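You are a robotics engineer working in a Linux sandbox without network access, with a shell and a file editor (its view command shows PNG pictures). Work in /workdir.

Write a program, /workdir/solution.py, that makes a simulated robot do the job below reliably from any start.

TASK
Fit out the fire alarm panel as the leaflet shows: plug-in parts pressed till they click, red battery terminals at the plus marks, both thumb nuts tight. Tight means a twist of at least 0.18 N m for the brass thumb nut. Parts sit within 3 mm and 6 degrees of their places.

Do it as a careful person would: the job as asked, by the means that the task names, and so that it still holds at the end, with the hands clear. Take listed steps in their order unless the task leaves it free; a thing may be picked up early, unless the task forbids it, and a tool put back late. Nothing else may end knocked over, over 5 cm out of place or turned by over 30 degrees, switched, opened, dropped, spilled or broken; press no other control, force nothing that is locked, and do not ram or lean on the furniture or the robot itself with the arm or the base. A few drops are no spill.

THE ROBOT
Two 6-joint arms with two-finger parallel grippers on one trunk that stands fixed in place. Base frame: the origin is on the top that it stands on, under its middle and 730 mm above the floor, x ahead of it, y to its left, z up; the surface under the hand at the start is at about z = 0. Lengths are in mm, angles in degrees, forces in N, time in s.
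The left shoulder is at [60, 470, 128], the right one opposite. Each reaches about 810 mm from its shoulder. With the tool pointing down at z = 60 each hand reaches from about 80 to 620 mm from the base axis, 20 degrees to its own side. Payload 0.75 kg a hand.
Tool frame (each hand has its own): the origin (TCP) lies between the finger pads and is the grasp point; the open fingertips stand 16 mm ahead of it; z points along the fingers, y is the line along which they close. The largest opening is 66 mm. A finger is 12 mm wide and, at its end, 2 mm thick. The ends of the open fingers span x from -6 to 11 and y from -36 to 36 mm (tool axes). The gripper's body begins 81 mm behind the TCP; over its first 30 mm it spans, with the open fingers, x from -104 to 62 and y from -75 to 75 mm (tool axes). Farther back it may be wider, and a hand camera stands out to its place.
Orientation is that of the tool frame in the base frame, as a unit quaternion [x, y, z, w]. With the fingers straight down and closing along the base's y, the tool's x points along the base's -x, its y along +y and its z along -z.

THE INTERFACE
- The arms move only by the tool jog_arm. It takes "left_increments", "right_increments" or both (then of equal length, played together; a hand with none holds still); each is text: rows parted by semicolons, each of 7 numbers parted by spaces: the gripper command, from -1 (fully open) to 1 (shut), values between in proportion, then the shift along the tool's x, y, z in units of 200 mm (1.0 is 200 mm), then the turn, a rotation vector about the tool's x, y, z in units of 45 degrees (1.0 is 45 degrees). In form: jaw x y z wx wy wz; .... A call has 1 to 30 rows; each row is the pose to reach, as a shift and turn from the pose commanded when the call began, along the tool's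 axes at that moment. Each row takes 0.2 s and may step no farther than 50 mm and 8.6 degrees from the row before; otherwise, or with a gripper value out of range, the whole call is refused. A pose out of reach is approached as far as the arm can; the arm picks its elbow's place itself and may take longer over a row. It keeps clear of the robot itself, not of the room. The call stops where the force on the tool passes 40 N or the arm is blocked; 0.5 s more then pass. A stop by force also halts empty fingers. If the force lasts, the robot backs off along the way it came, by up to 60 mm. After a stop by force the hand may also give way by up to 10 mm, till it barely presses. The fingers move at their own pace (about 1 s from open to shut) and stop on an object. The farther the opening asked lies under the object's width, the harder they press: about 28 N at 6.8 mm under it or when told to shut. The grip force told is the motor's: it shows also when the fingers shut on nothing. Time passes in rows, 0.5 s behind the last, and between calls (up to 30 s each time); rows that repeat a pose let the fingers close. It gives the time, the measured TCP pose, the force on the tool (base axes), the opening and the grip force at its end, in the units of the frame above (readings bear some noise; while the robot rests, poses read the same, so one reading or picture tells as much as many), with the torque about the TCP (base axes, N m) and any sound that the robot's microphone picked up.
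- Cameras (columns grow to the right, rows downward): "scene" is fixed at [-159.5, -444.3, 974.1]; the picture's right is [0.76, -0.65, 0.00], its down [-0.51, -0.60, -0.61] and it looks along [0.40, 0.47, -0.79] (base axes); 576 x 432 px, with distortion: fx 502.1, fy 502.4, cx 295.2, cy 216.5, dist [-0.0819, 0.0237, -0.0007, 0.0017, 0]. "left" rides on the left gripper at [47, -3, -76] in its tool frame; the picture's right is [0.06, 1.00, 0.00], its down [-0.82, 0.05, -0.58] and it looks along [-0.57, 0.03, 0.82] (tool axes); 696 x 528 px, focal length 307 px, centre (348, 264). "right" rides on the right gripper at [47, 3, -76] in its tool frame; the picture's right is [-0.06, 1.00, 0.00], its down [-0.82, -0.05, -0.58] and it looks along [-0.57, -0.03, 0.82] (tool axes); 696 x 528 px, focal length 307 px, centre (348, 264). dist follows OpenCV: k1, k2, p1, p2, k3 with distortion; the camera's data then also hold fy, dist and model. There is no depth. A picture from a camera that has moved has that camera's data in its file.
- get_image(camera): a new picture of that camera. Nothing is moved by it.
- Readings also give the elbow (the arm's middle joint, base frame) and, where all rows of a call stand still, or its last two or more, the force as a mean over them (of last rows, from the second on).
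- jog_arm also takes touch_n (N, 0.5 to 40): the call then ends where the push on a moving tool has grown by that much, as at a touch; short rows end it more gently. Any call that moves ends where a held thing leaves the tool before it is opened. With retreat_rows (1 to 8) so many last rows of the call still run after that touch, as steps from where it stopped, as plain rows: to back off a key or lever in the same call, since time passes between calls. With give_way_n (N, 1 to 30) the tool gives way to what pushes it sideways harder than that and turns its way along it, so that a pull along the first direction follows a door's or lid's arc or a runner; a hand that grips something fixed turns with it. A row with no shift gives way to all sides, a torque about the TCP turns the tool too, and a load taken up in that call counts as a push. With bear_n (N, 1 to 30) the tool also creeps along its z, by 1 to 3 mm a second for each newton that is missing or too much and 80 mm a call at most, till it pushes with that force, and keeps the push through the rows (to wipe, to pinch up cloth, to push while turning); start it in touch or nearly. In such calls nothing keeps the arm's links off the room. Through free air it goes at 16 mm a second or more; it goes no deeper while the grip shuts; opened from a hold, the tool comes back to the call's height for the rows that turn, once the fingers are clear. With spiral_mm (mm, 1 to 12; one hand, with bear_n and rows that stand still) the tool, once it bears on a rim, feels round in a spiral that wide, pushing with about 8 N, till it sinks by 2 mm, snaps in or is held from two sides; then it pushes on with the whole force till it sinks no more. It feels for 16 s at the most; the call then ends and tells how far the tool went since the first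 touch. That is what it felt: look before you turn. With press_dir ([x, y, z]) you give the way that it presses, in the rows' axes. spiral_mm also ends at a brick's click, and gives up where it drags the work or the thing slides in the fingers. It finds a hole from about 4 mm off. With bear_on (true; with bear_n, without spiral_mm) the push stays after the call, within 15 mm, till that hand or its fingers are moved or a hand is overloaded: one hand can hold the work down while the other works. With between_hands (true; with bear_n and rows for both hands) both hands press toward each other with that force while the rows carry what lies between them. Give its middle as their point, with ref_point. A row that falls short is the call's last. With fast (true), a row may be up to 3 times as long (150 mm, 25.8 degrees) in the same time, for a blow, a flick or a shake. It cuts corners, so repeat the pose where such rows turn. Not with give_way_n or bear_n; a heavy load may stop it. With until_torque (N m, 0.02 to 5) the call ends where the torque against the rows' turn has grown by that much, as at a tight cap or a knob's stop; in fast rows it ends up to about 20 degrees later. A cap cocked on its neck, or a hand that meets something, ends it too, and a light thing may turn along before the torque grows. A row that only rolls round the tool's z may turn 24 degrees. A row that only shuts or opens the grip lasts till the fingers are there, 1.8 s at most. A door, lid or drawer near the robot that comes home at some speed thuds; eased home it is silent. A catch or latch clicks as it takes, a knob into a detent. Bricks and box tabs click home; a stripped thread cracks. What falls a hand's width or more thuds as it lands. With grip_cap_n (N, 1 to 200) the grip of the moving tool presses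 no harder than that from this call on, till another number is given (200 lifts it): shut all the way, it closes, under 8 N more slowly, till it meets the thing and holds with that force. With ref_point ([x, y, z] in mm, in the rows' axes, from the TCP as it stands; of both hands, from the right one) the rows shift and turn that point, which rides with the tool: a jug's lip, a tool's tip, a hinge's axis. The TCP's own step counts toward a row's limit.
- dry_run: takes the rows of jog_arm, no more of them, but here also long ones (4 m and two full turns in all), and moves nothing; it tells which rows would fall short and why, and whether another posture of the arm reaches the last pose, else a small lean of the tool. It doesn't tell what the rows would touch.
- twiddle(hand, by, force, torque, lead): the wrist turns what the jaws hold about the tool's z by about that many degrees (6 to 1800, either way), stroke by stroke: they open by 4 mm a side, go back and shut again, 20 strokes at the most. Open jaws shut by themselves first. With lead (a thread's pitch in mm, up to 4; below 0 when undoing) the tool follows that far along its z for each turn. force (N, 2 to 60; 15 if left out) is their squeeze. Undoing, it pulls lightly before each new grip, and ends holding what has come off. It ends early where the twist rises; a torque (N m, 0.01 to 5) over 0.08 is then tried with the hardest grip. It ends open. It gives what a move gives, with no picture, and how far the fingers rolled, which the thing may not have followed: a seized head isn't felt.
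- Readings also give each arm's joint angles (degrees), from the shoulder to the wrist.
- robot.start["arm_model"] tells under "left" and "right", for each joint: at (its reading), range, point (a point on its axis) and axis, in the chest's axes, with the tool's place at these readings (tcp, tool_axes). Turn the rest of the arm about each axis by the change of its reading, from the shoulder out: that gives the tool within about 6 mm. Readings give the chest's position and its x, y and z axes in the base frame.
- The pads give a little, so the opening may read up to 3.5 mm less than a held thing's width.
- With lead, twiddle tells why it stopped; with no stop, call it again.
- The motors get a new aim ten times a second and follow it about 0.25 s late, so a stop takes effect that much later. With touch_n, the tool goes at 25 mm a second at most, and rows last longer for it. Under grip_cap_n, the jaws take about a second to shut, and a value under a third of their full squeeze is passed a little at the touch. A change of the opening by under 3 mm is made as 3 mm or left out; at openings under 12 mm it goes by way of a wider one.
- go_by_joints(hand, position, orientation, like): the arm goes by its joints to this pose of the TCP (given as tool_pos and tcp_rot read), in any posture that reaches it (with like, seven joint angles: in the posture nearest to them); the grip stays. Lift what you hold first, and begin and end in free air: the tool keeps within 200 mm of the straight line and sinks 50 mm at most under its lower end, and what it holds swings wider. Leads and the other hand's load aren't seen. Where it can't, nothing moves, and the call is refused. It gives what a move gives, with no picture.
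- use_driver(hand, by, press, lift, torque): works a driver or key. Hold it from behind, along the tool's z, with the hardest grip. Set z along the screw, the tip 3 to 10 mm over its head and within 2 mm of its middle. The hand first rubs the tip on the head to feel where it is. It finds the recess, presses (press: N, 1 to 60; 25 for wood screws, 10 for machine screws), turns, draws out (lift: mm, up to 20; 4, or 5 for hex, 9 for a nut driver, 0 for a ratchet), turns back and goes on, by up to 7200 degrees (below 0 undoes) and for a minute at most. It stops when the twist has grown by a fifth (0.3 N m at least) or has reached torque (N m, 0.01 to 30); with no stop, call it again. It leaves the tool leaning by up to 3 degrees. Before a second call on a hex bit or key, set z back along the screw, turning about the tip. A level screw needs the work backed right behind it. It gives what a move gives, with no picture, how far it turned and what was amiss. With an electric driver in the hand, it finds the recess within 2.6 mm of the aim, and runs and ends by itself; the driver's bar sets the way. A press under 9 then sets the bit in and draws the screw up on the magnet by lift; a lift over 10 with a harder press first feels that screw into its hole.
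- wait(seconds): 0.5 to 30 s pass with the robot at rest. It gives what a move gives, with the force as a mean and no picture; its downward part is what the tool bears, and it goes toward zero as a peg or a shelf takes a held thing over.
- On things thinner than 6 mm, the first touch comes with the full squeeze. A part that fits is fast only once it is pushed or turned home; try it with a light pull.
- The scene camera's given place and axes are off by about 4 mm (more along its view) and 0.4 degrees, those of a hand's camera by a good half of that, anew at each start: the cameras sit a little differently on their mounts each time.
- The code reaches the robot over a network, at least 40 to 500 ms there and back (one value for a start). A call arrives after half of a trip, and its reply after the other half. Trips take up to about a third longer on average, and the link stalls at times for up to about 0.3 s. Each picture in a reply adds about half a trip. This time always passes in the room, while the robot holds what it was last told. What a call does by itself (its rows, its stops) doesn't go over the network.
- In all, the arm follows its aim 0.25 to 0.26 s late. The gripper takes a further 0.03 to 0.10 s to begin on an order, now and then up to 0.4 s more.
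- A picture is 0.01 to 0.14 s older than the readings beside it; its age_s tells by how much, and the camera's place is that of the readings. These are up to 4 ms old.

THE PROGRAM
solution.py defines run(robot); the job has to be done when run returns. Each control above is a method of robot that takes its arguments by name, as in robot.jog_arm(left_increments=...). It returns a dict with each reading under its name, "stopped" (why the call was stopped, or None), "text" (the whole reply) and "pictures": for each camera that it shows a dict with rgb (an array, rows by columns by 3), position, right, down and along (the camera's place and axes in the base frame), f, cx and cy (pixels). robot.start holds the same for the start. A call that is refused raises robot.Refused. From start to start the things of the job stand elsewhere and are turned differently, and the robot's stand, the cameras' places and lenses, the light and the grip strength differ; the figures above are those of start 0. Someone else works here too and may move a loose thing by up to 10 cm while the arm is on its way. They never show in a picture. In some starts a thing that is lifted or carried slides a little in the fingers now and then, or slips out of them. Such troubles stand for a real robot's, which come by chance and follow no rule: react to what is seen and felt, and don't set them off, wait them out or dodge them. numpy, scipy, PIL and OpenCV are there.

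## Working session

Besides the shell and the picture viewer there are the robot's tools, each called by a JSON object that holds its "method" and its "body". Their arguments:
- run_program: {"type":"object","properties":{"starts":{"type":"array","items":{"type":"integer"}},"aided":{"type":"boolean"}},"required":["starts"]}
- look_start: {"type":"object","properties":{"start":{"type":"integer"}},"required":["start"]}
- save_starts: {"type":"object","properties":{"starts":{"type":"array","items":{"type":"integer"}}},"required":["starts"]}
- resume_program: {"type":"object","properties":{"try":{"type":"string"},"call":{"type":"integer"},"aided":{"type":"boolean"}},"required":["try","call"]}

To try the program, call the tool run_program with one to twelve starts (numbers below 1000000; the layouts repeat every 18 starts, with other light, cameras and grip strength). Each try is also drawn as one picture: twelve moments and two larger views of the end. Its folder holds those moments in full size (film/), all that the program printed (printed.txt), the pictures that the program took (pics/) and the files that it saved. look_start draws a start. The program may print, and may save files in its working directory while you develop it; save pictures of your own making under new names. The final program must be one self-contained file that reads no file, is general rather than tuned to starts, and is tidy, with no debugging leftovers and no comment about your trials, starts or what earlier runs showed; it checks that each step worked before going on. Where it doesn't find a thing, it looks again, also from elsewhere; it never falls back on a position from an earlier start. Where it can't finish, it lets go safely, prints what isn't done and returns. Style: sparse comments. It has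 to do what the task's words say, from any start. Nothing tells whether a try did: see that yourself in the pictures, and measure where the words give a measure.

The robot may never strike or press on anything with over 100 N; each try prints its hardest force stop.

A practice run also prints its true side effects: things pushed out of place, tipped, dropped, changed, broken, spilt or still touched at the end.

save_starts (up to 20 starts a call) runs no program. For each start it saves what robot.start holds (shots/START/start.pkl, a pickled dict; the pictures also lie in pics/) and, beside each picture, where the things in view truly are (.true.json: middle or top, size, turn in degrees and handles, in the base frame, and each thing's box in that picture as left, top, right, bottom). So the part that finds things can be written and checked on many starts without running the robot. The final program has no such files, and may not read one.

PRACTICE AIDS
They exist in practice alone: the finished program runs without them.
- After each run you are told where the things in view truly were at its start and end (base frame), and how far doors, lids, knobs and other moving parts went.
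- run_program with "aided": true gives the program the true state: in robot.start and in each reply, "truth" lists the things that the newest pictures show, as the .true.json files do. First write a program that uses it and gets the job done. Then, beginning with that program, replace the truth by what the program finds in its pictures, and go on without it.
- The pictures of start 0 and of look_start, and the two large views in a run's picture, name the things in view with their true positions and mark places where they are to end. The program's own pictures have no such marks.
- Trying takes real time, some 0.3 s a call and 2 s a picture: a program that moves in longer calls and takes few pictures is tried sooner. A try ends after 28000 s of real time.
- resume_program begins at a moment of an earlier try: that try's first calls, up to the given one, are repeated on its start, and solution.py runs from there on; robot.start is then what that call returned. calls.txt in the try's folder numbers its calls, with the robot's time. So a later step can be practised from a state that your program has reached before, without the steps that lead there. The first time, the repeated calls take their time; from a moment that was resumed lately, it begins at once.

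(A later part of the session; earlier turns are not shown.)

{"method": "run_program", "body": {"starts": [1866,1867,1868,1869,1870,1871,1872,1873,1874,1875,1876,1877]}}

```text
start 1866: the program ran to its end; ended at 1973 s after 968 calls; force stops 0; side effects: none; picture: runs/022_start1866/film.png
truly, at the start (base frame, mm): standby battery middle [272.0, -230.0, 29.0], turned -135.0 degrees; standby battery middle [442.0, -232.0, 29.0], turned -45.0 degrees; red clamp bar middle [559.0, -315.0, 5.0], turned 31.0 degrees; red zone module middle [186.0, 282.0, 9.0], turned -50.0 degrees; green terminal plug middle [216.0, 134.0, 8.0], turned -36.0 degrees; yellow zone module middle [425.0, 254.0, 9.0], turned -66.0 degrees; green terminal plug middle [263.0, 37.0, 8.0], turned 80.0 degrees; green zone module middle [562.0, 254.0, 9.0], turned -144.0 degrees; green terminal plug middle [182.0, 80.0, 8.0], turned -33.0 degrees; blue zone module middle [512.0, 331.0, 9.0], turned 25.0 degrees; green terminal plug middle [175.0, -66.0, 8.0], turned -177.0 degrees; purple fuse middle [431.0, 352.0, 6.0], turned 135.0 degrees; orange fuse middle [162.0, -13.0, 6.0], turned 41.0 degrees; brown fuse middle [162.0, 388.0, 6.0], turned 66.0 degrees; white relay middle [283.0, 344.0, 11.0], turned 144.0 degrees; white relay middle [266.0, 213.0, 11.0], turned 126.0 degrees
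truly, at the end (base frame, mm): standby battery middle [391.0, -124.0, 32.0], turned -90.0 degrees; standby battery middle [390.0, -80.0, 33.0], turned -90.0 degrees; red clamp bar middle [389.0, -102.0, 61.0], turned 90.0 degrees; red zone module middle [445.0, 132.0, 30.0], turned 90.0 degrees; green terminal plug middle [388.0, 52.0, 21.0], turned 91.0 degrees; yellow zone module middle [445.0, 92.0, 30.0], turned 90.0 degrees; green terminal plug middle [388.0, 12.0, 21.0], turned 90.0 degrees; green zone module middle [445.0, 52.0, 30.0], turned 90.0 degrees; green terminal plug middle [388.0, 92.0, 21.0], turned -90.0 degrees; blue zone module middle [445.0, 12.0, 30.0], turned 90.0 degrees; green terminal plug middle [388.0, 132.0, 21.0], turned -90.0 degrees; purple fuse middle [332.0, 130.0, 26.0], turned -90.0 degrees; orange fuse middle [332.0, 102.0, 26.0], turned 91.0 degrees; brown fuse middle [332.0, 74.0, 26.0], turned 90.0 degrees; white relay middle [332.0, 28.0, 28.0], turned 90.0 degrees; white relay middle [332.0, -13.0, 28.0], turned 90.0 degrees
Trying again because the hand does not get to the brown fuse.
Trying again because the hand does not get to the brown fuse.
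Thumb nut tightened with 0.30 N m.
Thumb nut tightened with 0.31 N m.
Thumb nut tightened with 0.27 N m.
Thumb nut tightened with 0.31 N m.
Thumb nut tightened with 0.27 N m.
Thumb nut tightened with 0.33 N m.
The panel is fitted out.
time 1973

start 1867: the program ran to its end; ended at 2118 s after 919 calls; force stops 0; side effects: none; picture: runs/022_start1867/film.png
truly, at the start (base frame, mm): standby battery middle [397.0, -138.0, 29.0], turned 0.0 degrees; standby battery middle [333.0, -249.0, 29.0], turned 95.0 degrees; red clamp bar middle [181.0, -116.0, 5.0], turned 2.0 degrees; red zone module middle [499.0, 400.0, 9.0], turned 131.0 degrees; green terminal plug middle [295.0, 327.0, 8.0], turned 88.0 degrees; yellow zone module middle [445.0, 510.0, 9.0], turned 114.0 degrees; green terminal plug middle [190.0, 160.0, 8.0], turned -139.0 degrees; green zone module middle [449.0, 316.0, 9.0], turned -107.0 degrees; green terminal plug middle [173.0, 4.0, 8.0], turned -107.0 degrees; blue zone module middle [279.0, 469.0, 9.0], turned 119.0 degrees; green terminal plug middle [143.0, 46.0, 8.0], turned 161.0 degrees; purple fuse middle [219.0, 354.0, 6.0], turned 130.0 degrees; orange fuse middle [343.0, 287.0, 6.0], turned 101.0 degrees; brown fuse middle [592.0, 394.0, 6.0], turned -118.0 degrees; white relay middle [69.0, 218.0, 11.0], turned -155.0 degrees; white relay middle [349.0, 435.0, 11.0], turned 53.0 degrees
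truly, at the end (base frame, mm): standby battery middle [390.0, 20.0, 33.0], turned -90.0 degrees; standby battery middle [390.0, -25.0, 32.0], turned -90.0 degrees; red clamp bar middle [391.0, -2.0, 61.0], turned 90.0 degrees; red zone module middle [445.0, 232.0, 30.0], turned 90.0 degrees; green terminal plug middle [388.0, 152.0, 21.0], turned -90.0 degrees; yellow zone module middle [445.0, 192.0, 30.0], turned -90.0 degrees; green terminal plug middle [388.0, 112.0, 21.0], turned -90.0 degrees; green zone module middle [445.0, 152.0, 30.0], turned 90.0 degrees; green terminal plug middle [388.0, 232.0, 21.0], turned -90.0 degrees; blue zone module middle [445.0, 112.0, 30.0], turned -90.0 degrees; green terminal plug middle [388.0, 192.0, 21.0], turned -90.0 degrees; purple fuse middle [332.0, 230.0, 26.0], turned -90.0 degrees; orange fuse middle [332.0, 202.0, 26.0], turned 91.0 degrees; brown fuse middle [332.0, 174.0, 26.0], turned -90.0 degrees; white relay middle [332.0, 87.0, 28.0], turned 91.0 degrees; white relay middle [332.0, 128.0, 28.0], turned 91.0 degrees
Thumb nut tightened with 0.27 N m.
Thumb nut tightened with 0.29 N m.
Thumb nut tightened with 0.31 N m.
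The panel is fitted out.
time 2118

start 1868: the program ran to its end; ended at 1616 s after 769 calls; force stops 0; side effects: none; picture: runs/022_start1868/film.png
truly, at the start (base frame, mm): standby battery middle [473.0, -206.0, 29.0], turned -40.0 degrees; standby battery middle [491.0, -343.0, 29.0], turned -120.0 degrees; red clamp bar middle [316.0, -274.0, 5.0], turned -57.0 degrees; red zone module middle [385.0, 251.0, 9.0], turned -94.0 degrees; green terminal plug middle [128.0, 238.0, 8.0], turned -22.0 degrees; yellow zone module middle [337.0, 328.0, 9.0], turned 105.0 degrees; green terminal plug middle [243.0, 97.0, 8.0], turned 24.0 degrees; green zone module middle [566.0, 414.0, 9.0], turned -43.0 degrees; green terminal plug middle [108.0, -11.0, 8.0], turned -87.0 degrees; blue zone module middle [491.0, 224.0, 9.0], turned -77.0 degrees; green terminal plug middle [173.0, 50.0, 8.0], turned 24.0 degrees; purple fuse middle [290.0, 429.0, 6.0], turned 173.0 degrees; orange fuse middle [147.0, 110.0, 6.0], turned 1.0 degrees; brown fuse middle [250.0, 147.0, 6.0], turned -83.0 degrees; white relay middle [81.0, 331.0, 11.0], turned 99.0 degrees; white relay middle [569.0, 265.0, 11.0], turned -4.0 degrees
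truly, at the end (base frame, mm): standby battery middle [391.0, -79.0, 33.0], turned -90.0 degrees; standby battery middle [391.0, -124.0, 32.0], turned -90.0 degrees; red clamp bar middle [391.0, -103.0, 61.0], turned -90.0 degrees; red zone module middle [445.0, 132.0, 30.0], turned 90.0 degrees; green terminal plug middle [388.0, 132.0, 21.0], turned -90.0 degrees; yellow zone module middle [445.0, 92.0, 30.0], turned 90.0 degrees; green terminal plug middle [388.0, 12.0, 21.0], turned -92.0 degrees; green zone module middle [445.0, 52.0, 30.0], turned -90.0 degrees; green terminal plug middle [388.0, 92.0, 21.0], turned -90.0 degrees; blue zone module middle [445.0, 12.0, 30.0], turned -89.0 degrees; green terminal plug middle [388.0, 52.0, 21.0], turned -90.0 degrees; purple fuse middle [332.0, 130.0, 26.0], turned -89.0 degrees; orange fuse middle [332.0, 102.0, 26.0], turned 90.0 degrees; brown fuse middle [332.0, 74.0, 26.0], turned -90.0 degrees; white relay middle [332.0, 28.0, 28.0], turned 90.0 degrees; white relay middle [332.0, -13.0, 28.0], turned 91.0 degrees
Thumb nut tightened with 0.27 N m.
Thumb nut tightened with 0.28 N m.
Thumb nut tightened with 0.28 N m.
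The panel is fitted out.
time 1616

start 1869: the program ran to its end; ended at 1783 s after 862 calls; force stops 0; side effects: none; picture: runs/022_start1869/film.png
truly, at the start (base frame, mm): standby battery middle [381.0, -242.0, 29.0], turned -102.0 degrees; standby battery middle [479.0, -362.0, 29.0], turned -64.0 degrees; red clamp bar middle [234.0, -209.0, 5.0], turned 94.0 degrees; red zone module middle [364.0, 440.0, 9.0], turned 60.0 degrees; green terminal plug middle [353.0, 214.0, 8.0], turned 113.0 degrees; yellow zone module middle [160.0, 259.0, 9.0], turned 169.0 degrees; green terminal plug middle [242.0, 162.0, 8.0], turned -22.0 degrees; green zone module middle [286.0, 282.0, 9.0], turned 141.0 degrees; green terminal plug middle [248.0, 67.0, 8.0], turned 174.0 degrees; blue zone module middle [150.0, 181.0, 9.0], turned 159.0 degrees; green terminal plug middle [236.0, -95.0, 8.0], turned 127.0 degrees; purple fuse middle [489.0, 364.0, 6.0], turned 142.0 degrees; orange fuse middle [137.0, -29.0, 6.0], turned 17.0 degrees; brown fuse middle [410.0, 318.0, 6.0], turned 54.0 degrees; white relay middle [162.0, 68.0, 11.0], turned 40.0 degrees; white relay middle [501.0, 292.0, 11.0], turned 0.0 degrees
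truly, at the end (base frame, mm): standby battery middle [390.0, -79.0, 33.0], turned -90.0 degrees; standby battery middle [389.0, -125.0, 32.0], turned -90.0 degrees; red clamp bar middle [391.0, -102.0, 61.0], turned 90.0 degrees; red zone module middle [445.0, 132.0, 30.0], turned -90.0 degrees; green terminal plug middle [388.0, 52.0, 21.0], turned -90.0 degrees; yellow zone module middle [445.0, 92.0, 30.0], turned -89.0 degrees; green terminal plug middle [388.0, 92.0, 21.0], turned -90.0 degrees; green zone module middle [445.0, 52.0, 30.0], turned -90.0 degrees; green terminal plug middle [388.0, 12.0, 21.0], turned 90.0 degrees; blue zone module middle [445.0, 12.0, 30.0], turned 90.0 degrees; green terminal plug middle [388.0, 132.0, 21.0], turned 91.0 degrees; purple fuse middle [332.0, 130.0, 26.0], turned 90.0 degrees; orange fuse middle [332.0, 102.0, 26.0], turned 90.0 degrees; brown fuse middle [332.0, 74.0, 26.0], turned 90.0 degrees; white relay middle [332.0, -13.0, 28.0], turned -90.0 degrees; white relay middle [332.0, 28.0, 28.0], turned 90.0 degrees
Trying again because the left arm was stopped in row 7 (left hand): the held thing left the tool; the commanded pose is now the measured one.
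Trying again because the left arm was stopped in row 1 (left hand): the held thing left the tool; the commanded pose is now the measured one.
Thumb nut tightened with 0.27 N m.
Thumb nut tightened with 0.28 N m.
Thumb nut tightened with 0.29 N m.
The panel is fitted out.
time 1783

start 1870: the program ran to its end; ended at 1907 s after 871 calls; force stops 0; side effects: none; picture: runs/022_start1870/film.png
truly, at the start (base frame, mm): standby battery middle [292.0, -258.0, 29.0], turned -76.0 degrees; standby battery middle [272.0, -410.0, 29.0], turned -91.0 degrees; red clamp bar middle [474.0, -249.0, 5.0], turned -166.0 degrees; red zone module middle [246.0, 295.0, 9.0], turned -150.0 degrees; green terminal plug middle [177.0, 133.0, 8.0], turned 111.0 degrees; yellow zone module middle [228.0, 222.0, 9.0], turned 109.0 degrees; green terminal plug middle [92.0, 165.0, 8.0], turned -18.0 degrees; green zone module middle [388.0, 194.0, 9.0], turned -3.0 degrees; green terminal plug middle [119.0, 93.0, 8.0], turned -128.0 degrees; blue zone module middle [361.0, 436.0, 9.0], turned 46.0 degrees; green terminal plug middle [177.0, -47.0, 8.0], turned -104.0 degrees; purple fuse middle [486.0, 283.0, 6.0], turned 134.0 degrees; orange fuse middle [181.0, 292.0, 6.0], turned -143.0 degrees; brown fuse middle [420.0, 257.0, 6.0], turned 25.0 degrees; white relay middle [315.0, 271.0, 11.0], turned 95.0 degrees; white relay middle [130.0, 263.0, 11.0], turned 102.0 degrees
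truly, at the end (base frame, mm): standby battery middle [340.0, -81.0, 33.0], turned -90.0 degrees; standby battery middle [339.0, -126.0, 32.0], turned -90.0 degrees; red clamp bar middle [339.0, -102.0, 61.0], turned -90.0 degrees; red zone module middle [395.0, 132.0, 30.0], turned -90.0 degrees; green terminal plug middle [338.0, 12.0, 21.0], turned 89.0 degrees; yellow zone module middle [395.0, 92.0, 30.0], turned 89.0 degrees; green terminal plug middle [338.0, 92.0, 21.0], turned -90.0 degrees; green zone module middle [395.0, 52.0, 30.0], turned 90.0 degrees; green terminal plug middle [338.0, 52.0, 21.0], turned -90.0 degrees; blue zone module middle [395.0, 12.0, 30.0], turned -90.0 degrees; green terminal plug middle [338.0, 132.0, 21.0], turned 90.0 degrees; purple fuse middle [282.0, 130.0, 26.0], turned 90.0 degrees; orange fuse middle [282.0, 102.0, 26.0], turned -90.0 degrees; brown fuse middle [282.0, 74.0, 26.0], turned 91.0 degrees; white relay middle [282.0, -13.0, 28.0], turned -89.0 degrees; white relay middle [282.0, 28.0, 28.0], turned 90.0 degrees
Trying again because the left arm was stopped in row 1 (left hand): the held thing left the tool; the commanded pose is now the measured one.
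Thumb nut tightened with 0.28 N m.
Thumb nut tightened with 0.28 N m.
Thumb nut tightened with 0.27 N m.
The panel is fitted out.
time 1907

start 1871: the program ran to its end; ended at 2042 s after 909 calls; force stops 1, the hardest at 44 N; side effects: none; picture: runs/022_start1871/film.png
truly, at the start (base frame, mm): standby battery middle [373.0, -223.0, 29.0], turned -93.0 degrees; standby battery middle [475.0, -295.0, 29.0], turned 153.0 degrees; red clamp bar middle [354.0, -347.0, 5.0], turned -39.0 degrees; red zone module middle [255.0, 276.0, 9.0], turned 152.0 degrees; green terminal plug middle [168.0, 145.0, 8.0], turned 149.0 degrees; yellow zone module middle [281.0, 418.0, 9.0], turned 98.0 degrees; green terminal plug middle [190.0, 33.0, 8.0], turned -103.0 degrees; green zone module middle [145.0, 358.0, 9.0], turned 95.0 degrees; green terminal plug middle [125.0, -20.0, 8.0], turned 180.0 degrees; blue zone module middle [331.0, 338.0, 9.0], turned 24.0 degrees; green terminal plug middle [191.0, -120.0, 8.0], turned 76.0 degrees; purple fuse middle [195.0, 93.0, 6.0], turned 36.0 degrees; orange fuse middle [360.0, 259.0, 6.0], turned -79.0 degrees; brown fuse middle [412.0, 373.0, 6.0], turned 159.0 degrees; white relay middle [98.0, 125.0, 11.0], turned 109.0 degrees; white relay middle [135.0, 269.0, 11.0], turned 92.0 degrees
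truly, at the end (base frame, mm): standby battery middle [339.0, -80.0, 33.0], turned -90.0 degrees; standby battery middle [340.0, -124.0, 32.0], turned -90.0 degrees; red clamp bar middle [341.0, -103.0, 61.0], turned 90.0 degrees; red zone module middle [395.0, 132.0, 30.0], turned -90.0 degrees; green terminal plug middle [338.0, 52.0, 21.0], turned 90.0 degrees; yellow zone module middle [395.0, 92.0, 30.0], turned -90.0 degrees; green terminal plug middle [338.0, 12.0, 21.0], turned 90.0 degrees; green zone module middle [395.0, 52.0, 30.0], turned 90.0 degrees; green terminal plug middle [338.0, 92.0, 21.0], turned 90.0 degrees; blue zone module middle [395.0, 12.0, 30.0], turned 90.0 degrees; green terminal plug middle [338.0, 132.0, 21.0], turned -90.0 degrees; purple fuse middle [282.0, 130.0, 26.0], turned 90.0 degrees; orange fuse middle [282.0, 102.0, 26.0], turned 90.0 degrees; brown fuse middle [282.0, 74.0, 26.0], turned 90.0 degrees; white relay middle [282.0, -13.0, 28.0], turned 90.0 degrees; white relay middle [282.0, 28.0, 28.0], turned 91.0 degrees
Trying again because the left arm was stopped in row 5 (left hand): the force on the tool passed its limit at 44 N (the readings are from after the stop); the commanded pose is now the measured one.
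Trying again because the left arm was stopped in row 8 (left hand): the held thing left the tool; the commanded pose is now the measured one.
Thumb nut tightened with 0.30 N m.
Thumb nut tightened with 0.34 N m.
Thumb nut tightened with 0.29 N m.
The panel is fitted out.
time 2042

start 1872: the program ran to its end; ended at 1747 s after 827 calls; force stops 0; side effects: none; picture: runs/022_start1872/film.png
truly, at the start (base frame, mm): standby battery middle [426.0, -213.0, 29.0], turned -86.0 degrees; standby battery middle [438.0, -320.0, 29.0], turned 113.0 degrees; red clamp bar middle [335.0, -273.0, 5.0], turned -78.0 degrees; red zone module middle [250.0, 251.0, 9.0], turned -86.0 degrees; green terminal plug middle [123.0, 151.0, 8.0], turned -147.0 degrees; yellow zone module middle [202.0, 421.0, 9.0], turned 10.0 degrees; green terminal plug middle [225.0, 95.0, 8.0], turned 14.0 degrees; green zone module middle [424.0, 292.0, 9.0], turned 109.0 degrees; green terminal plug middle [182.0, 168.0, 8.0], turned 94.0 degrees; blue zone module middle [361.0, 490.0, 9.0], turned 147.0 degrees; green terminal plug middle [201.0, 49.0, 8.0], turned -13.0 degrees; purple fuse middle [553.0, 421.0, 6.0], turned 35.0 degrees; orange fuse middle [492.0, 272.0, 6.0], turned -148.0 degrees; brown fuse middle [333.0, 308.0, 6.0], turned 118.0 degrees; white relay middle [288.0, 320.0, 11.0], turned 90.0 degrees; white relay middle [582.0, 315.0, 11.0], turned -14.0 degrees
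truly, at the end (base frame, mm): standby battery middle [390.0, -31.0, 33.0], turned -90.0 degrees; standby battery middle [390.0, -75.0, 32.0], turned -90.0 degrees; red clamp bar middle [389.0, -53.0, 61.0], turned -90.0 degrees; red zone module middle [445.0, 182.0, 30.0], turned -90.0 degrees; green terminal plug middle [388.0, 182.0, 21.0], turned -90.0 degrees; yellow zone module middle [445.0, 142.0, 30.0], turned -90.0 degrees; green terminal plug middle [388.0, 62.0, 21.0], turned -90.0 degrees; green zone module middle [445.0, 102.0, 30.0], turned 90.0 degrees; green terminal plug middle [388.0, 142.0, 21.0], turned 90.0 degrees; blue zone module middle [445.0, 62.0, 30.0], turned -90.0 degrees; green terminal plug middle [388.0, 102.0, 21.0], turned -90.0 degrees; purple fuse middle [332.0, 180.0, 26.0], turned -89.0 degrees; orange fuse middle [332.0, 152.0, 26.0], turned 90.0 degrees; brown fuse middle [332.0, 124.0, 26.0], turned 90.0 degrees; white relay middle [332.0, 37.0, 28.0], turned 90.0 degrees; white relay middle [332.0, 78.0, 28.0], turned 90.0 degrees
Trying again because the terminal plug is not where it was.
Thumb nut tightened with 0.27 N m.
Thumb nut tightened with 0.36 N m.
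Thumb nut tightened with 0.31 N m.
The panel is fitted out.
time 1747

start 1873: the program ran to its end; ended at 1706 s after 816 calls; force stops 0; side effects: none; picture: runs/022_start1873/film.png
truly, at the start (base frame, mm): standby battery middle [441.0, -256.0, 29.0], turned 136.0 degrees; standby battery middle [270.0, -269.0, 29.0], turned 30.0 degrees; red clamp bar middle [355.0, -316.0, 5.0], turned 99.0 degrees; red zone module middle [506.0, 342.0, 9.0], turned 133.0 degrees; green terminal plug middle [258.0, 201.0, 8.0], turned -83.0 degrees; yellow zone module middle [438.0, 247.0, 9.0], turned -121.0 degrees; green terminal plug middle [251.0, 75.0, 8.0], turned -121.0 degrees; green zone module middle [179.0, 335.0, 9.0], turned -172.0 degrees; green terminal plug middle [160.0, 11.0, 8.0], turned -175.0 degrees; blue zone module middle [186.0, 181.0, 9.0], turned -57.0 degrees; green terminal plug middle [209.0, -56.0, 8.0], turned 30.0 degrees; purple fuse middle [122.0, 262.0, 6.0], turned 135.0 degrees; orange fuse middle [275.0, 334.0, 6.0], turned 114.0 degrees; brown fuse middle [259.0, 397.0, 6.0], turned 9.0 degrees; white relay middle [533.0, 270.0, 11.0], turned 35.0 degrees; white relay middle [322.0, 227.0, 11.0], turned -36.0 degrees
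truly, at the end (base frame, mm): standby battery middle [390.0, -80.0, 33.0], turned -90.0 degrees; standby battery middle [390.0, -125.0, 32.0], turned -90.0 degrees; red clamp bar middle [389.0, -103.0, 61.0], turned 90.0 degrees; red zone module middle [445.0, 132.0, 30.0], turned 90.0 degrees; green terminal plug middle [388.0, 92.0, 21.0], turned -90.0 degrees; yellow zone module middle [445.0, 92.0, 30.0], turned 90.0 degrees; green terminal plug middle [388.0, 52.0, 21.0], turned -90.0 degrees; green zone module middle [445.0, 52.0, 30.0], turned -90.0 degrees; green terminal plug middle [388.0, 132.0, 21.0], turned -90.0 degrees; blue zone module middle [445.0, 12.0, 30.0], turned 90.0 degrees; green terminal plug middle [388.0, 12.0, 21.0], turned -90.0 degrees; purple fuse middle [332.0, 130.0, 26.0], turned 91.0 degrees; orange fuse middle [332.0, 102.0, 26.0], turned 90.0 degrees; brown fuse middle [332.0, 74.0, 26.0], turned -90.0 degrees; white relay middle [332.0, 28.0, 28.0], turned 90.0 degrees; white relay middle [332.0, -13.0, 28.0], turned 90.0 degrees
Trying again because the terminal plug is not where it was.
Trying again because the left arm was stopped in row 1 (left hand): the held thing left the tool; the commanded pose is now the measured one.
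Thumb nut tightened with 0.28 N m.
Thumb nut tightened with 0.27 N m.
Thumb nut tightened with 0.28 N m.
The panel is fitted out.
time 1706

start 1874: the program ran to its end; ended at 2107 s after 891 calls; force stops 0; side effects: none; picture: runs/022_start1874/film.png
truly, at the start (base frame, mm): standby battery middle [448.0, -240.0, 29.0], turned -176.0 degrees; standby battery middle [545.0, -307.0, 29.0], turned 49.0 degrees; red clamp bar middle [378.0, -338.0, 5.0], turned 85.0 degrees; red zone module middle [158.0, 26.0, 9.0], turned -82.0 degrees; green terminal plug middle [242.0, 144.0, 11.0], turned -105.0 degrees; yellow zone module middle [222.0, 207.0, 9.0], turned -112.0 degrees; green terminal plug middle [223.0, 50.0, 8.0], turned 140.0 degrees; green zone module middle [498.0, 363.0, 9.0], turned 0.0 degrees; green terminal plug middle [212.0, -35.0, 8.0], turned 175.0 degrees; blue zone module middle [240.0, 388.0, 9.0], turned -36.0 degrees; green terminal plug middle [230.0, -84.0, 8.0], turned 120.0 degrees; purple fuse middle [331.0, 259.0, 6.0], turned 69.0 degrees; orange fuse middle [416.0, 256.0, 6.0], turned -173.0 degrees; brown fuse middle [384.0, 363.0, 6.0], turned -105.0 degrees; white relay middle [480.0, 281.0, 11.0], turned 85.0 degrees; white relay middle [183.0, 311.0, 11.0], turned 94.0 degrees
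truly, at the end (base frame, mm): standby battery middle [391.0, -124.0, 32.0], turned -90.0 degrees; standby battery middle [391.0, -80.0, 33.0], turned -90.0 degrees; red clamp bar middle [390.0, -103.0, 61.0], turned 90.0 degrees; red zone module middle [445.0, 132.0, 30.0], turned 90.0 degrees; green terminal plug middle [388.0, 12.0, 21.0], turned -90.0 degrees; yellow zone module middle [445.0, 92.0, 30.0], turned -90.0 degrees; green terminal plug middle [388.0, 52.0, 21.0], turned 90.0 degrees; green zone module middle [445.0, 52.0, 30.0], turned 91.0 degrees; green terminal plug middle [388.0, 92.0, 21.0], turned 89.0 degrees; blue zone module middle [445.0, 12.0, 30.0], turned 90.0 degrees; green terminal plug middle [388.0, 132.0, 21.0], turned -90.0 degrees; purple fuse middle [332.0, 130.0, 26.0], turned 90.0 degrees; orange fuse middle [332.0, 102.0, 26.0], turned -90.0 degrees; brown fuse middle [332.0, 74.0, 26.0], turned 91.0 degrees; white relay middle [332.0, -13.0, 28.0], turned 90.0 degrees; white relay middle [332.0, 28.0, 28.0], turned -90.0 degrees
Trying again because the left arm was stopped in row 14 (left hand): the held thing left the tool; the commanded pose is now the measured one.
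Trying again because the right arm was stopped in row 10 (right hand): the held thing left the tool; the commanded pose is now the measured one.
Trying again because the battery is not where it was.
Trying again because the battery is not where it was.
Trying again because the battery is not where it was.
Thumb nut tightened with 0.28 N m.
Thumb nut tightened with 0.32 N m.
Thumb nut tightened with 0.28 N m.
The panel is fitted out.
time 2107

start 1875: the program ran to its end; ended at 1931 s after 809 calls; force stops 0; side effects: none; picture: runs/022_start1875/film.png
truly, at the start (base frame, mm): standby battery middle [406.0, -231.0, 29.0], turned -134.0 degrees; standby battery middle [536.0, -284.0, 29.0], turned -154.0 degrees; red clamp bar middle [214.0, -263.0, 5.0], turned -86.0 degrees; red zone module middle [399.0, 232.0, 9.0], turned -146.0 degrees; green terminal plug middle [129.0, 190.0, 8.0], turned -15.0 degrees; yellow zone module middle [484.0, 273.0, 9.0], turned -149.0 degrees; green terminal plug middle [219.0, 29.0, 8.0], turned 145.0 degrees; green zone module middle [397.0, 449.0, 9.0], turned 161.0 degrees; green terminal plug middle [263.0, 31.0, 8.0], turned -146.0 degrees; blue zone module middle [211.0, 232.0, 9.0], turned -65.0 degrees; green terminal plug middle [203.0, -79.0, 8.0], turned -95.0 degrees; purple fuse middle [574.0, 344.0, 6.0], turned 37.0 degrees; brown fuse middle [296.0, 363.0, 6.0], turned -61.0 degrees; white relay middle [318.0, 293.0, 11.0], turned -165.0 degrees; white relay middle [205.0, 315.0, 11.0], turned -84.0 degrees; black buzzer middle [123.0, -29.0, 11.0], turned -51.0 degrees
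truly, at the end (base frame, mm): standby battery middle [389.0, -81.0, 33.0], turned -90.0 degrees; standby battery middle [390.0, -125.0, 32.0], turned -90.0 degrees; red clamp bar middle [390.0, -102.0, 61.0], turned -90.0 degrees; red zone module middle [445.0, 132.0, 30.0], turned 90.0 degrees; green terminal plug middle [388.0, 132.0, 21.0], turned -90.0 degrees; yellow zone module middle [445.0, 92.0, 30.0], turned 90.0 degrees; green terminal plug middle [388.0, 12.0, 21.0], turned -90.0 degrees; green zone module middle [445.0, 52.0, 30.0], turned -90.0 degrees; green terminal plug middle [388.0, 52.0, 21.0], turned -90.0 degrees; blue zone module middle [445.0, 12.0, 30.0], turned -90.0 degrees; green terminal plug middle [388.0, 92.0, 21.0], turned -91.0 degrees; purple fuse middle [332.0, 130.0, 26.0], turned -90.0 degrees; orange fuse middle [332.0, 102.0, 26.0], turned 91.0 degrees; brown fuse middle [332.0, 74.0, 26.0], turned -90.0 degrees; white relay middle [332.0, -13.0, 28.0], turned -90.0 degrees; white relay middle [332.0, 28.0, 28.0], turned -90.0 degrees
Trying again because the purple fuse is not where it was.
Trying again because the relay is not where it was.
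Thumb nut tightened with 0.29 N m.
Thumb nut tightened with 0.34 N m.
Thumb nut tightened with 0.29 N m.
The panel is fitted out.
time 1931

start 1876: the program ran to its end; ended at 1099 s after 416 calls; force stops 0; side effects: none; picture: runs/022_start1876/film.png
truly, at the start (base frame, mm): standby battery middle [418.0, -212.0, 29.0], turned -60.0 degrees; standby battery middle [405.0, -281.0, 29.0], turned -84.0 degrees; red clamp bar middle [321.0, -277.0, 5.0], turned -89.0 degrees; red zone module middle [330.0, 350.0, 9.0], turned -140.0 degrees; green terminal plug middle [129.0, 42.0, 8.0], turned 6.0 degrees; yellow zone module middle [213.0, 441.0, 9.0], turned 135.0 degrees; green terminal plug middle [79.0, 45.0, 8.0], turned 95.0 degrees; green zone module middle [230.0, 218.0, 9.0], turned 121.0 degrees; green terminal plug middle [233.0, 150.0, 8.0], turned -164.0 degrees; blue zone module middle [426.0, 339.0, 9.0], turned -3.0 degrees; green terminal plug middle [153.0, -32.0, 8.0], turned 3.0 degrees; purple fuse middle [329.0, 272.0, 6.0], turned -29.0 degrees; orange fuse middle [257.0, 316.0, 6.0], turned -127.0 degrees; brown fuse middle [490.0, 384.0, 6.0], turned 141.0 degrees; white relay middle [454.0, 249.0, 11.0], turned 111.0 degrees; white relay middle [250.0, -22.0, 11.0], turned -128.0 degrees
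truly, at the end (base frame, mm): standby battery middle [418.0, -212.0, 29.0], turned -60.0 degrees; standby battery middle [405.0, -281.0, 29.0], turned -84.0 degrees; red clamp bar middle [321.0, -277.0, 5.0], turned -89.0 degrees; red zone module middle [330.0, 350.0, 9.0], turned -140.0 degrees; green terminal plug middle [388.0, 92.0, 21.0], turned -90.0 degrees; yellow zone module middle [213.0, 441.0, 9.0], turned 135.0 degrees; green terminal plug middle [388.0, 132.0, 21.0], turned -90.0 degrees; green zone module middle [230.0, 218.0, 9.0], turned 121.0 degrees; green terminal plug middle [388.0, 12.0, 21.0], turned 91.0 degrees; blue zone module middle [426.0, 339.0, 9.0], turned -3.0 degrees; green terminal plug middle [388.0, 52.0, 21.0], turned -90.0 degrees; purple fuse middle [332.0, 130.0, 26.0], turned 90.0 degrees; orange fuse middle [332.0, 102.0, 26.0], turned -90.0 degrees; brown fuse middle [332.0, 74.0, 26.0], turned 90.0 degrees; white relay middle [454.0, 249.0, 11.0], turned 111.0 degrees; white relay middle [250.0, -22.0, 11.0], turned -128.0 degrees
Trying again because the left arm was stopped in row 28 (left hand): the held thing left the tool; the commanded pose is now the measured one.
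Stopped because the buzzer was not found. Not done: fit the buzzer; fit the relay; fit the relay; fit the blue zone module; fit the green zone module; fit the yellow zone module; fit the red zone module; fit the fuse cover; fit the battery; fit the battery; fit the clamp bar; fit the thumb nut; fit the thumb nut; tighten the thumb nuts.
time 1099

start 1877: the program ran to its end; ended at 2368 s after 1037 calls; force stops 0; side effects: none; picture: runs/022_start1877/film.png
truly, at the start (base frame, mm): standby battery middle [393.0, -219.0, 29.0], turned -88.0 degrees; standby battery middle [373.0, -315.0, 29.0], turned 141.0 degrees; red clamp bar middle [562.0, -330.0, 5.0], turned 8.0 degrees; red zone module middle [185.0, 348.0, 9.0], turned -83.0 degrees; green terminal plug middle [259.0, 132.0, 8.0], turned -9.0 degrees; yellow zone module middle [410.0, 258.0, 9.0], turned 172.0 degrees; green terminal plug middle [210.0, 104.0, 8.0], turned -8.0 degrees; green zone module middle [294.0, 255.0, 9.0], turned -93.0 degrees; green terminal plug middle [245.0, -122.0, 8.0], turned -14.0 degrees; blue zone module middle [98.0, 94.0, 9.0], turned 99.0 degrees; green terminal plug middle [173.0, -4.0, 8.0], turned 140.0 degrees; purple fuse middle [381.0, 384.0, 6.0], turned 37.0 degrees; orange fuse middle [103.0, 252.0, 6.0], turned 107.0 degrees; brown fuse middle [517.0, 258.0, 6.0], turned -146.0 degrees; white relay middle [457.0, 333.0, 11.0], turned -103.0 degrees; white relay middle [513.0, -75.0, 11.0], turned 98.0 degrees
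truly, at the end (base frame, mm): standby battery middle [390.0, -81.0, 33.0], turned -90.0 degrees; standby battery middle [391.0, -125.0, 32.0], turned -90.0 degrees; red clamp bar middle [391.0, -102.0, 61.0], turned 90.0 degrees; red zone module middle [445.0, 132.0, 30.0], turned -90.0 degrees; green terminal plug middle [388.0, 12.0, 21.0], turned -90.0 degrees; yellow zone module middle [445.0, 92.0, 30.0], turned 90.0 degrees; green terminal plug middle [388.0, 52.0, 21.0], turned -90.0 degrees; green zone module middle [445.0, 52.0, 30.0], turned -90.0 degrees; green terminal plug middle [388.0, 92.0, 21.0], turned 90.0 degrees; blue zone module middle [445.0, 12.0, 30.0], turned 90.0 degrees; green terminal plug middle [388.0, 132.0, 21.0], turned -90.0 degrees; purple fuse middle [332.0, 130.0, 26.0], turned 90.0 degrees; orange fuse middle [332.0, 102.0, 26.0], turned 90.0 degrees; brown fuse middle [332.0, 74.0, 26.0], turned 90.0 degrees; white relay middle [332.0, 28.0, 28.0], turned -89.0 degrees; white relay middle [332.0, -13.0, 28.0], turned -90.0 degrees
Trying again because the hand does not get to the terminal plug.
Trying again because the terminal plug does not go into its place.
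Trying again because the brown fuse is not where it was.
Trying again because the brown fuse is not where it was.
No hand can take the brown fuse as it seems to lie; looking again.
Thumb nut tightened with 0.27 N m.
Thumb nut tightened with 0.28 N m.
Thumb nut tightened with 0.31 N m.
The panel is fitted out.
time 2368
```

```bash
cd /workdir; grep -n -A70 "PLAN buzzer" runs/022_start1876/log.txt | cut -c1-200 | head -120
```

```text
300:692/312 PLAN buzzer left cost 3.3 22.0 36.0 [  1.67 246.88  11.  ] (0, 1, 0) -> [-195.   89.    0.] False [ 51.  21. 109. -37.  58. -59.] [ 97.  24. 120. -72.  62. 142.]
301-692/312    way 2 1.0
302-702/314    hover 60 0.72 [ 0.27  1.7  -1.78  0.02  0.13 -0.15]
303-705/315       settle [-1.93 -0.36  0.39  0.22 -0.02 -0.1 ]
304-706/316       settle [ 0.06  0.37 -0.14 -0.33 -0.18 -0.02]
305-706/316    at grip [ 0.06  0.37 -0.14 -0.33 -0.18 -0.02] [ 0.3 -0.8  0.8]
306-707/317    gap 20.0 22.0
307-708/318    way 2 1.0
308-714/319    stopped: stopped in row 28 (left hand): the held thing left the tool; the commanded pose is now the measured one
309-714/319 TROUBLE the left arm was stopped in row 28 (left hand): the held thing left the tool; the commanded pose is now the measured one
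310-714/319 LOST buzzer [-149.78  115.94   90.47] [-0.6 -0.6  1.9]
311-716/320 survey left [-217.47  139.11  170.96] 150.1 ['buzzer']
312-716/320    way 0 1.0
313-722/322 survey left [-217.04   19.11  170.96] 60.9 ['buzzer']
314-722/322    way 0 1.0
315-724/324 survey left [-97.47 139.54 170.96] 22.7 ['buzzer']
316-724/324    way 0 1.0
317-727/326    way 0 1.0
318-730/328    panel 64 left 0.81 679 1 doubt 0.8 tool [-0.05  0.21  0.26  0.1   0.13  0.  ]
319-730/328    way 0 1.0
320-736/330    panel 65 left 0.84 828 1 doubt 0.9 tool [ 0.05  0.86 -0.51 -0.31  0.05 -0.  ]
321-736/330    way 0 1.0
322-740/332    panel 66 left 0.93 287 1 doubt 0.9 tool [-1.14  0.22 -1.04 -0.09 -0.34  0.01]
323-740/332    askew buzzer 0.00 0.00 [-303.87  -37.22  -16.84] [0.   0.95 0.31]
324-740/332 survey left [-217.47  139.11  170.96] 156.2 ['buzzer']
325-740/332    way 0 1.0
326-766/334 survey left [-217.47  139.11  170.96] 69.0 ['buzzer']
327-766/334    way 0 1.0
328-770/336 survey left [-97.47 139.54 170.96] 17.0 ['buzzer']
329-770/336    way 0 1.0
330-773/338 survey left [-97.9  259.54 170.96] 9.3 ['buzzer']
331-773/338    way 0 1.0
332-775/340 survey right [ -96.03 -260.46  170.96] 5.6 ['buzzer']
333-775/340    way 0 1.0
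334-782/341    way 0 1.0
335-785/343 survey left [ 21.66 379.97 170.96] 4.6 ['buzzer']
336-785/343    way 0 1.0
337-790/344    way 0 1.0
338-792/346 survey left [-217.04   19.11  170.96] 4.4 ['buzzer']
339-792/346    way 0 1.0
340-802/348 survey right [  24.4  -380.02  170.96] 3.3 ['buzzer']
341-802/348    way 0 1.0
342-809/349    way 0 1.0
343-812/351 survey right [-216.03 -260.89  170.96] 3.0 ['buzzer']
344-812/351    way 0 1.0
345-816/353 survey left [111.66 380.3  170.96] 2.6 ['buzzer']
346-816/353    way 0 1.0
347-822/354    way 0 1.0
348-830/357 survey right [ 113.97 -259.7   170.96] 1.9 ['buzzer']
349-830/357    way 0 1.0
350-841/359    way 0 1.0
351-845/361    missed fuse cover [ 152.11 -253.16   15.5 ] [0 0 0 0]
352-845/361 survey left [-217.9   259.11  170.96] 1.8 ['buzzer']
353-845/361    way 0 1.0
354-850/362    way 0 1.0
355-862/365 survey right [-216.03 -260.89  170.96] 1.3 ['buzzer']
356-862/365    way 0 1.0
357-875/367    way 0 1.0
358-888/370 survey left [111.66 380.3  170.96] 1.2 ['buzzer']
359-888/370    way 0 1.0
360-903/372    way 0 1.0
361-906/374 survey right [ 113.97 -259.7   170.96] 0.7 ['buzzer']
362-906/374    way 0 1.0
363-912/375    way 0 1.0
364-916/377 survey left [-218.33  379.11  170.96] 0.7 ['buzzer']
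365-916/377    way 0 1.0
366-921/378    way 0 1.0
367-924/380 survey right [-216.46 -140.89  170.96] 0.7 ['buzzer']
368-924/380    way 0 1.0
369-930/381    way 0 1.0
370-934/383    missed thumb nut [-232.55  -89.3     9.  ] [0 0 0 0]
```

View /workdir/runs/022_start1876/film.png

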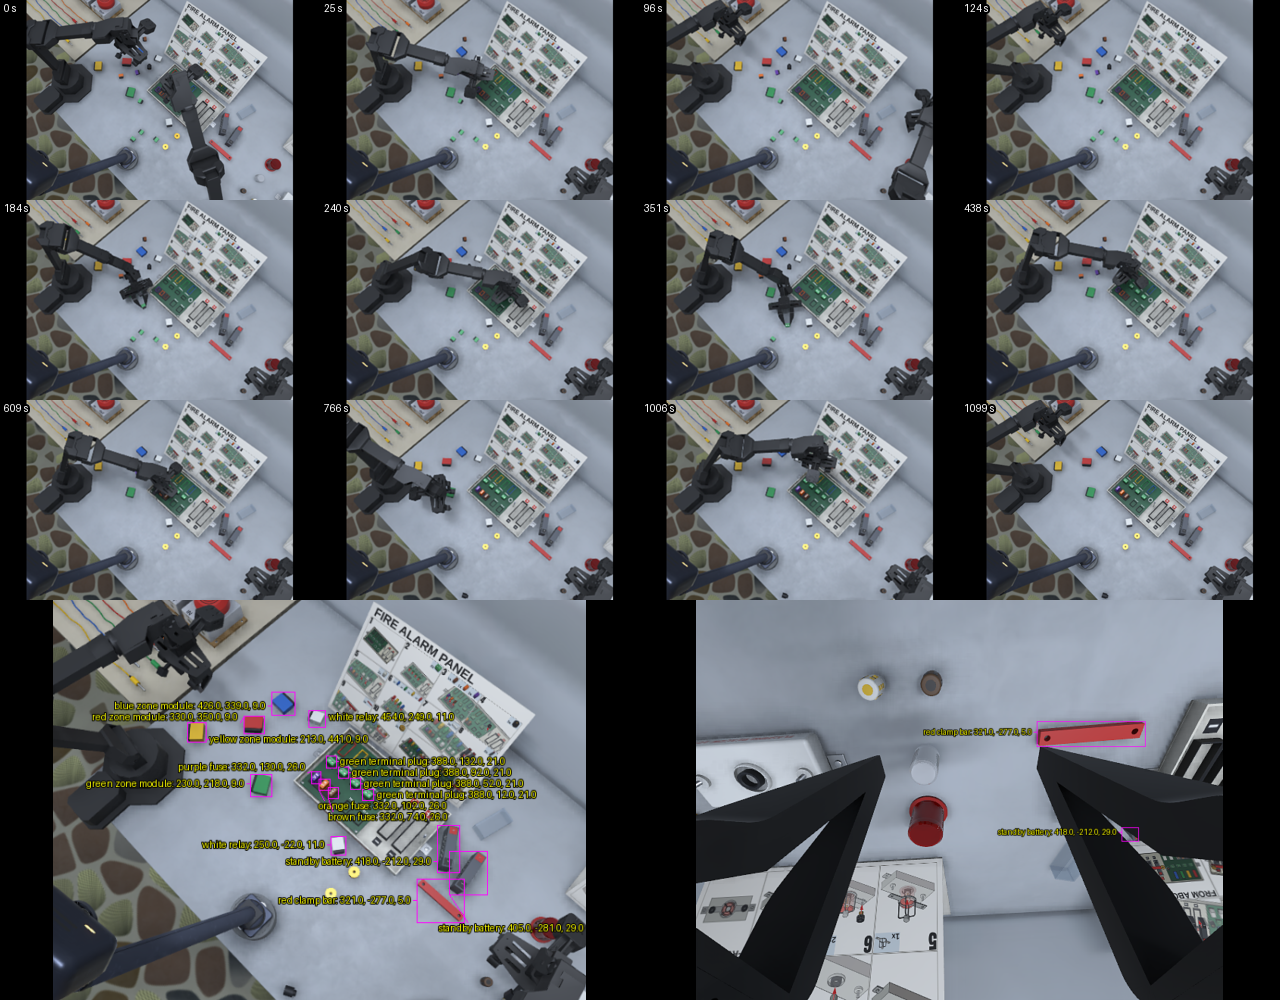

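```bash
cd /workdir; grep -n "WORK_AREA" src/*.py; cat src/40_world.py
```

```text
src/40_world.py:3:WORK_AREA = np.array([[-440, -456], [340, 560]])
src/40_world.py:81:        (_, y0), (x1, y1) = WORK_AREA
src/40_world.py:113:        inside = ((places > WORK_AREA[0]) & (places < WORK_AREA[1])).all(-1).astype(np.uint8)
src/50_plan.py:201:        (x0, y0), (_, y1) = WORK_AREA
src/70_job.py:27:        (x0, y0), (x1, y1) = WORK_AREA
# ---------------------------------------------------------------- what stands where

WORK_AREA = np.array([[-440, -456], [340, 560]])
LEAFLET_WIDTH, LEAFLET_HEIGHT, LEAFLET_LEAN = 420, 297, 30


def block(x0, x1, y0, y1, top):
    return shift((x0 + x1) / 2, (y0 + y1) / 2), np.array([(x1 - x0) / 2, (y1 - y0) / 2, top]), 0


def post(place, radius, top):
    return shift(*place[:2]), np.array([radius, radius, top]), radius


def solid_of(box, colour=BLACK):
    T, half, rounding = box
    outline = circle(0, 0, 2 * half[0], 10) if rounding else rectangle(0, 0, *2 * half[:2])
    return prism(outline, -half[2] * (T[2, 3] > 0), half[2], colour).moved(T)


def corners_of(box, scale=1.0):
    return carry(box[0], CUBE * box[1] * scale)


class Space:
    """Obstacles: boxes, each a pose, three half lengths and the radius of its edges along z."""

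    def __init__(self, boxes):
        poses, self.halves, self.radii = map(np.array, zip(*boxes))
        self.axes, self.places = poses[:, :3, :3], poses[:, None, :3, 3]

    def distances(self, points, chosen=slice(None)):
        over = np.abs((points - self.places[chosen]) @ self.axes[chosen]) - self.halves[chosen, None]
        radii = self.radii[chosen, None]
        flat = np.hypot(np.maximum(over[..., 0] + radii, 0), np.maximum(over[..., 1] + radii, 0)) - radii
        return np.hypot(np.maximum(flat, 0), np.maximum(over[..., 2], 0))

    def clearance(self, points):
        """Each point's distance from the nearest obstacle, at least where that is under 60 mm."""
        middle = points.mean(0, keepdims=True)
        near = self.distances(middle)[:, 0] < np.linalg.norm(points - middle, axis=1).max() + 60
        return self.distances(points, near).min(0, initial=200)


def find_leaflet(views):
    """The pose of the leaflet's foot, from its pale outline in several views."""
    t, lean = np.linspace(0.04, 0.96, 14), np.radians(LEAFLET_LEAN)
    slope, across = np.array([np.sin(lean), 0, np.cos(lean)]), np.array([0, 1.0, 0])
    sides = [np.outer(t, slope) * LEAFLET_HEIGHT + side * across * LEAFLET_WIDTH / 2 for side in (-1, 1)]
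    outline = np.vstack([np.outer(t - 0.5, across) * LEAFLET_WIDTH, *sides])
    inward = np.repeat([slope, across, -across], len(t), 0)
    pictures = [cv2.GaussianBlur(view.image @ np.float32([2.3, 0.3, -1.6]), (0, 0), 1.5) for view in views]
    for view, picture in zip(views, pictures):
        picture[~view.free | view.covered([solid_of(block(-100, 100, -165, 165, RIM_TOP))], 2)] = np.nan
    best = np.array([148.0, 0.0, 0.0])
    for spans, steps, width in (((48, 120, 12), (6, 8, 3), 6), ((8, 10, 3), (2, 2, 0.75), 3)):
        tries = best + lattice(*(np.arange(-a, a + 0.1, b) for a, b in zip(spans, steps)))
        tries = tries[tries[:, 0] - 165 * np.abs(np.radians(tries[:, 2])) > 92]
        poses = np.array([shift(x, y) @ turn('z', yaw) for x, y, yaw in tries])
        inner, outer = ((outline + side * width * inward) @ poses[:, :3, :3].transpose(0, 2, 1) + poses[:, None, :3, 3]
                        for side in (1, -1))
        scores = 0
        for view, picture in zip(views, pictures):
            step = view.sample(view.project(inner), picture) - view.sample(view.project(outer), picture)
            scores += np.nansum(np.clip(step[..., 0], -30, 30) * view.shows(inner), 1)
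        best = tries[scores.argmax()]
    log('leaflet', best, scores.max())  # DBG
    return shift(*best[:2]) @ turn('z', best[2])


class World:
    def __init__(self, arms, leaflet):
        self.arms, self.things = arms, []
        self.panel = panel_solids()
        face = leaflet @ turn('y', LEAFLET_LEAN) @ shift(30, 0, LEAFLET_HEIGHT / 2)
        self.leaflet = face, np.array([31, LEAFLET_WIDTH / 2 + 2, LEAFLET_HEIGHT / 2]), 0
        behind = leaflet @ shift(160), np.array([90, LEAFLET_WIDTH / 2, 110]), 0
        self.stands = [post(arms[0].base[:3, 3], radius, top) for radius, top in ((52, 50), (40, 900))]
        for arm in arms:
            self.stands += [post(carry(arm.base, arm.shoulder), radius, top) for radius, top in ((104, 22), (72, 200))]
        (_, y0), (x1, y1) = WORK_AREA
        beyond = [block(x1, 900, -900, 900, 900), block(-900, x1, y1 + 30, 900, 130),
                  block(-170, x1, -900, y0, 88), block(125, x1, -900, y0 - 10, 300)]
        tray = [block(-100, 100, -165, 165, BLOCK_TOP), block(-74, -42, 63, 141, BLOCK_TOP + SOCKET_DEPTH)]
        tray += [block(x - 2, x + 2, -165, 165, RIM_TOP) for x in (-98.5, 98.5)]
        tray += [block(-100, 100, y - 2, y + 2, RIM_TOP) for y in (-163.5, 163.5)]
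        around = [self.leaflet, behind, *self.stands, *beyond, *(post((0, y), 3, STUD_TOP) for y in STUDS)]
        spans = [(solid.corners.min(0), solid.corners.max(0)) for solid in self.panel]
        self.fixed, self.detailed = around + tray, around + [block(a[0], b[0], a[1], b[1], b[2]) for a, b in spans]
        lugs = [block(-13, 13, y - 12, y + 12, 2) for y in (-174, 174)]
        self.backdrop = [solid_of(box, PAPER) for box in (self.leaflet, behind, *lugs)]
        self.backdrop += map(solid_of, self.stands)

    def loose(self, kind=None):
        return [thing for thing in self.things if not thing.fitted and kind in (None, thing.kind)]

    def missing(self):
        return [kind for kind in KINDS if sum(thing.kind is kind for thing in self.things) < kind.count]

    def solids(self, but=None):
        return self.panel + self.backdrop + [s for thing in self.things if thing is not but for s in thing.solids()]

    def space(self, arm, but=None):
        other = self.arms[1 - self.arms.index(arm)]
        idle = other.rest_pose() @ shift(-25, 0, -100), np.array([95, 80, 120]), 0
        fixed = self.detailed if but and but.askew else self.fixed
        return Space([*fixed, idle, *(thing.box() for thing in self.things if thing is not but)])

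    def ground(self, view):
        """The pixels that should show the bare table."""
        pixels = np.stack(np.meshgrid(np.arange(0, view.width, 4), np.arange(0, view.height, 4)), -1)
        places = view.at_height(pixels + 1.5, 10)[..., :2]
        inside = ((places > WORK_AREA[0]) & (places < WORK_AREA[1])).all(-1).astype(np.uint8)
        inside = cv2.resize(inside, (view.width, view.height), interpolation=cv2.INTER_NEAREST) > 0
        return inside & view.free & ~view.covered(self.solids(), 3)

    def take_in(self, view, but=None):
        """Follows the known loose parts in a view, and adds those that are new."""
        for thing in sorted(self.loose(), key=lambda thing: size(thing.centre - view.eye)):
            distance, solids = size(thing.centre - view.eye), self.solids(thing)
            if thing is but or thing.askew or distance > 380 or view.shows(corners_of(thing.box(), 0.8)).mean() < 0.6:
                continue
            guesses = flips(BATTERY, thing.pose) if thing.kind is BATTERY and thing.up != UPRIGHT else [thing.pose]
            seen = locate(view, thing.kind, guesses, 9, solids)
            if seen:
                thing.misses = 0
                better = seen.quality / distance > 0.8 * thing.quality / thing.distance
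                if better or size(seen.centre - thing.centre) > 8:
                    thing.lay(seen.pose)
                    thing.quality, thing.distance = seen.quality, distance
            elif view.sees(corners_of(thing.box()), solids).all():
                log('   missed', thing.kind.name, thing.centre, np.array(DBG['last'][:4]))  # DBG
                thing.misses += 1
                if thing.misses > 1:
                    self.things.remove(thing)
        ground, solids = self.ground(view), self.solids()
        if not ground.any():
            return
        found = [search(view, kind, place, solids) for kind in KINDS for place in blobs(view, kind, ground)]
        for thing in sorted(filter(None, found), key=lambda thing: -thing.quality):
            self.add(thing.lay(thing.pose))

    def add(self, thing):
        """Takes a find as real unless something better known stands in its place."""
        def overlaps(a, b):
            return Space([b]).clearance(np.r_[corners_of(a, 0.5), [a[0][:3, 3]]]).min() == 0

        box = thing.box()
        rivals = [other for other in self.things if overlaps(box, other.box()) or overlaps(other.box(), box)]
        beaten = any(other.fitted or other.askew or other.quality >= 0.85 * thing.quality for other in rivals)
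        if thing.quality > 0.4 and not beaten and not any(overlaps(box, b) for b in (self.leaflet, *self.stands)):
            log('   new', thing.kind.name, thing.centre, thing.up, '%.2f' % thing.quality, [o.kind.name for o in rivals])  # DBG
            self.things = [other for other in self.things if other not in rivals] + [thing]
```

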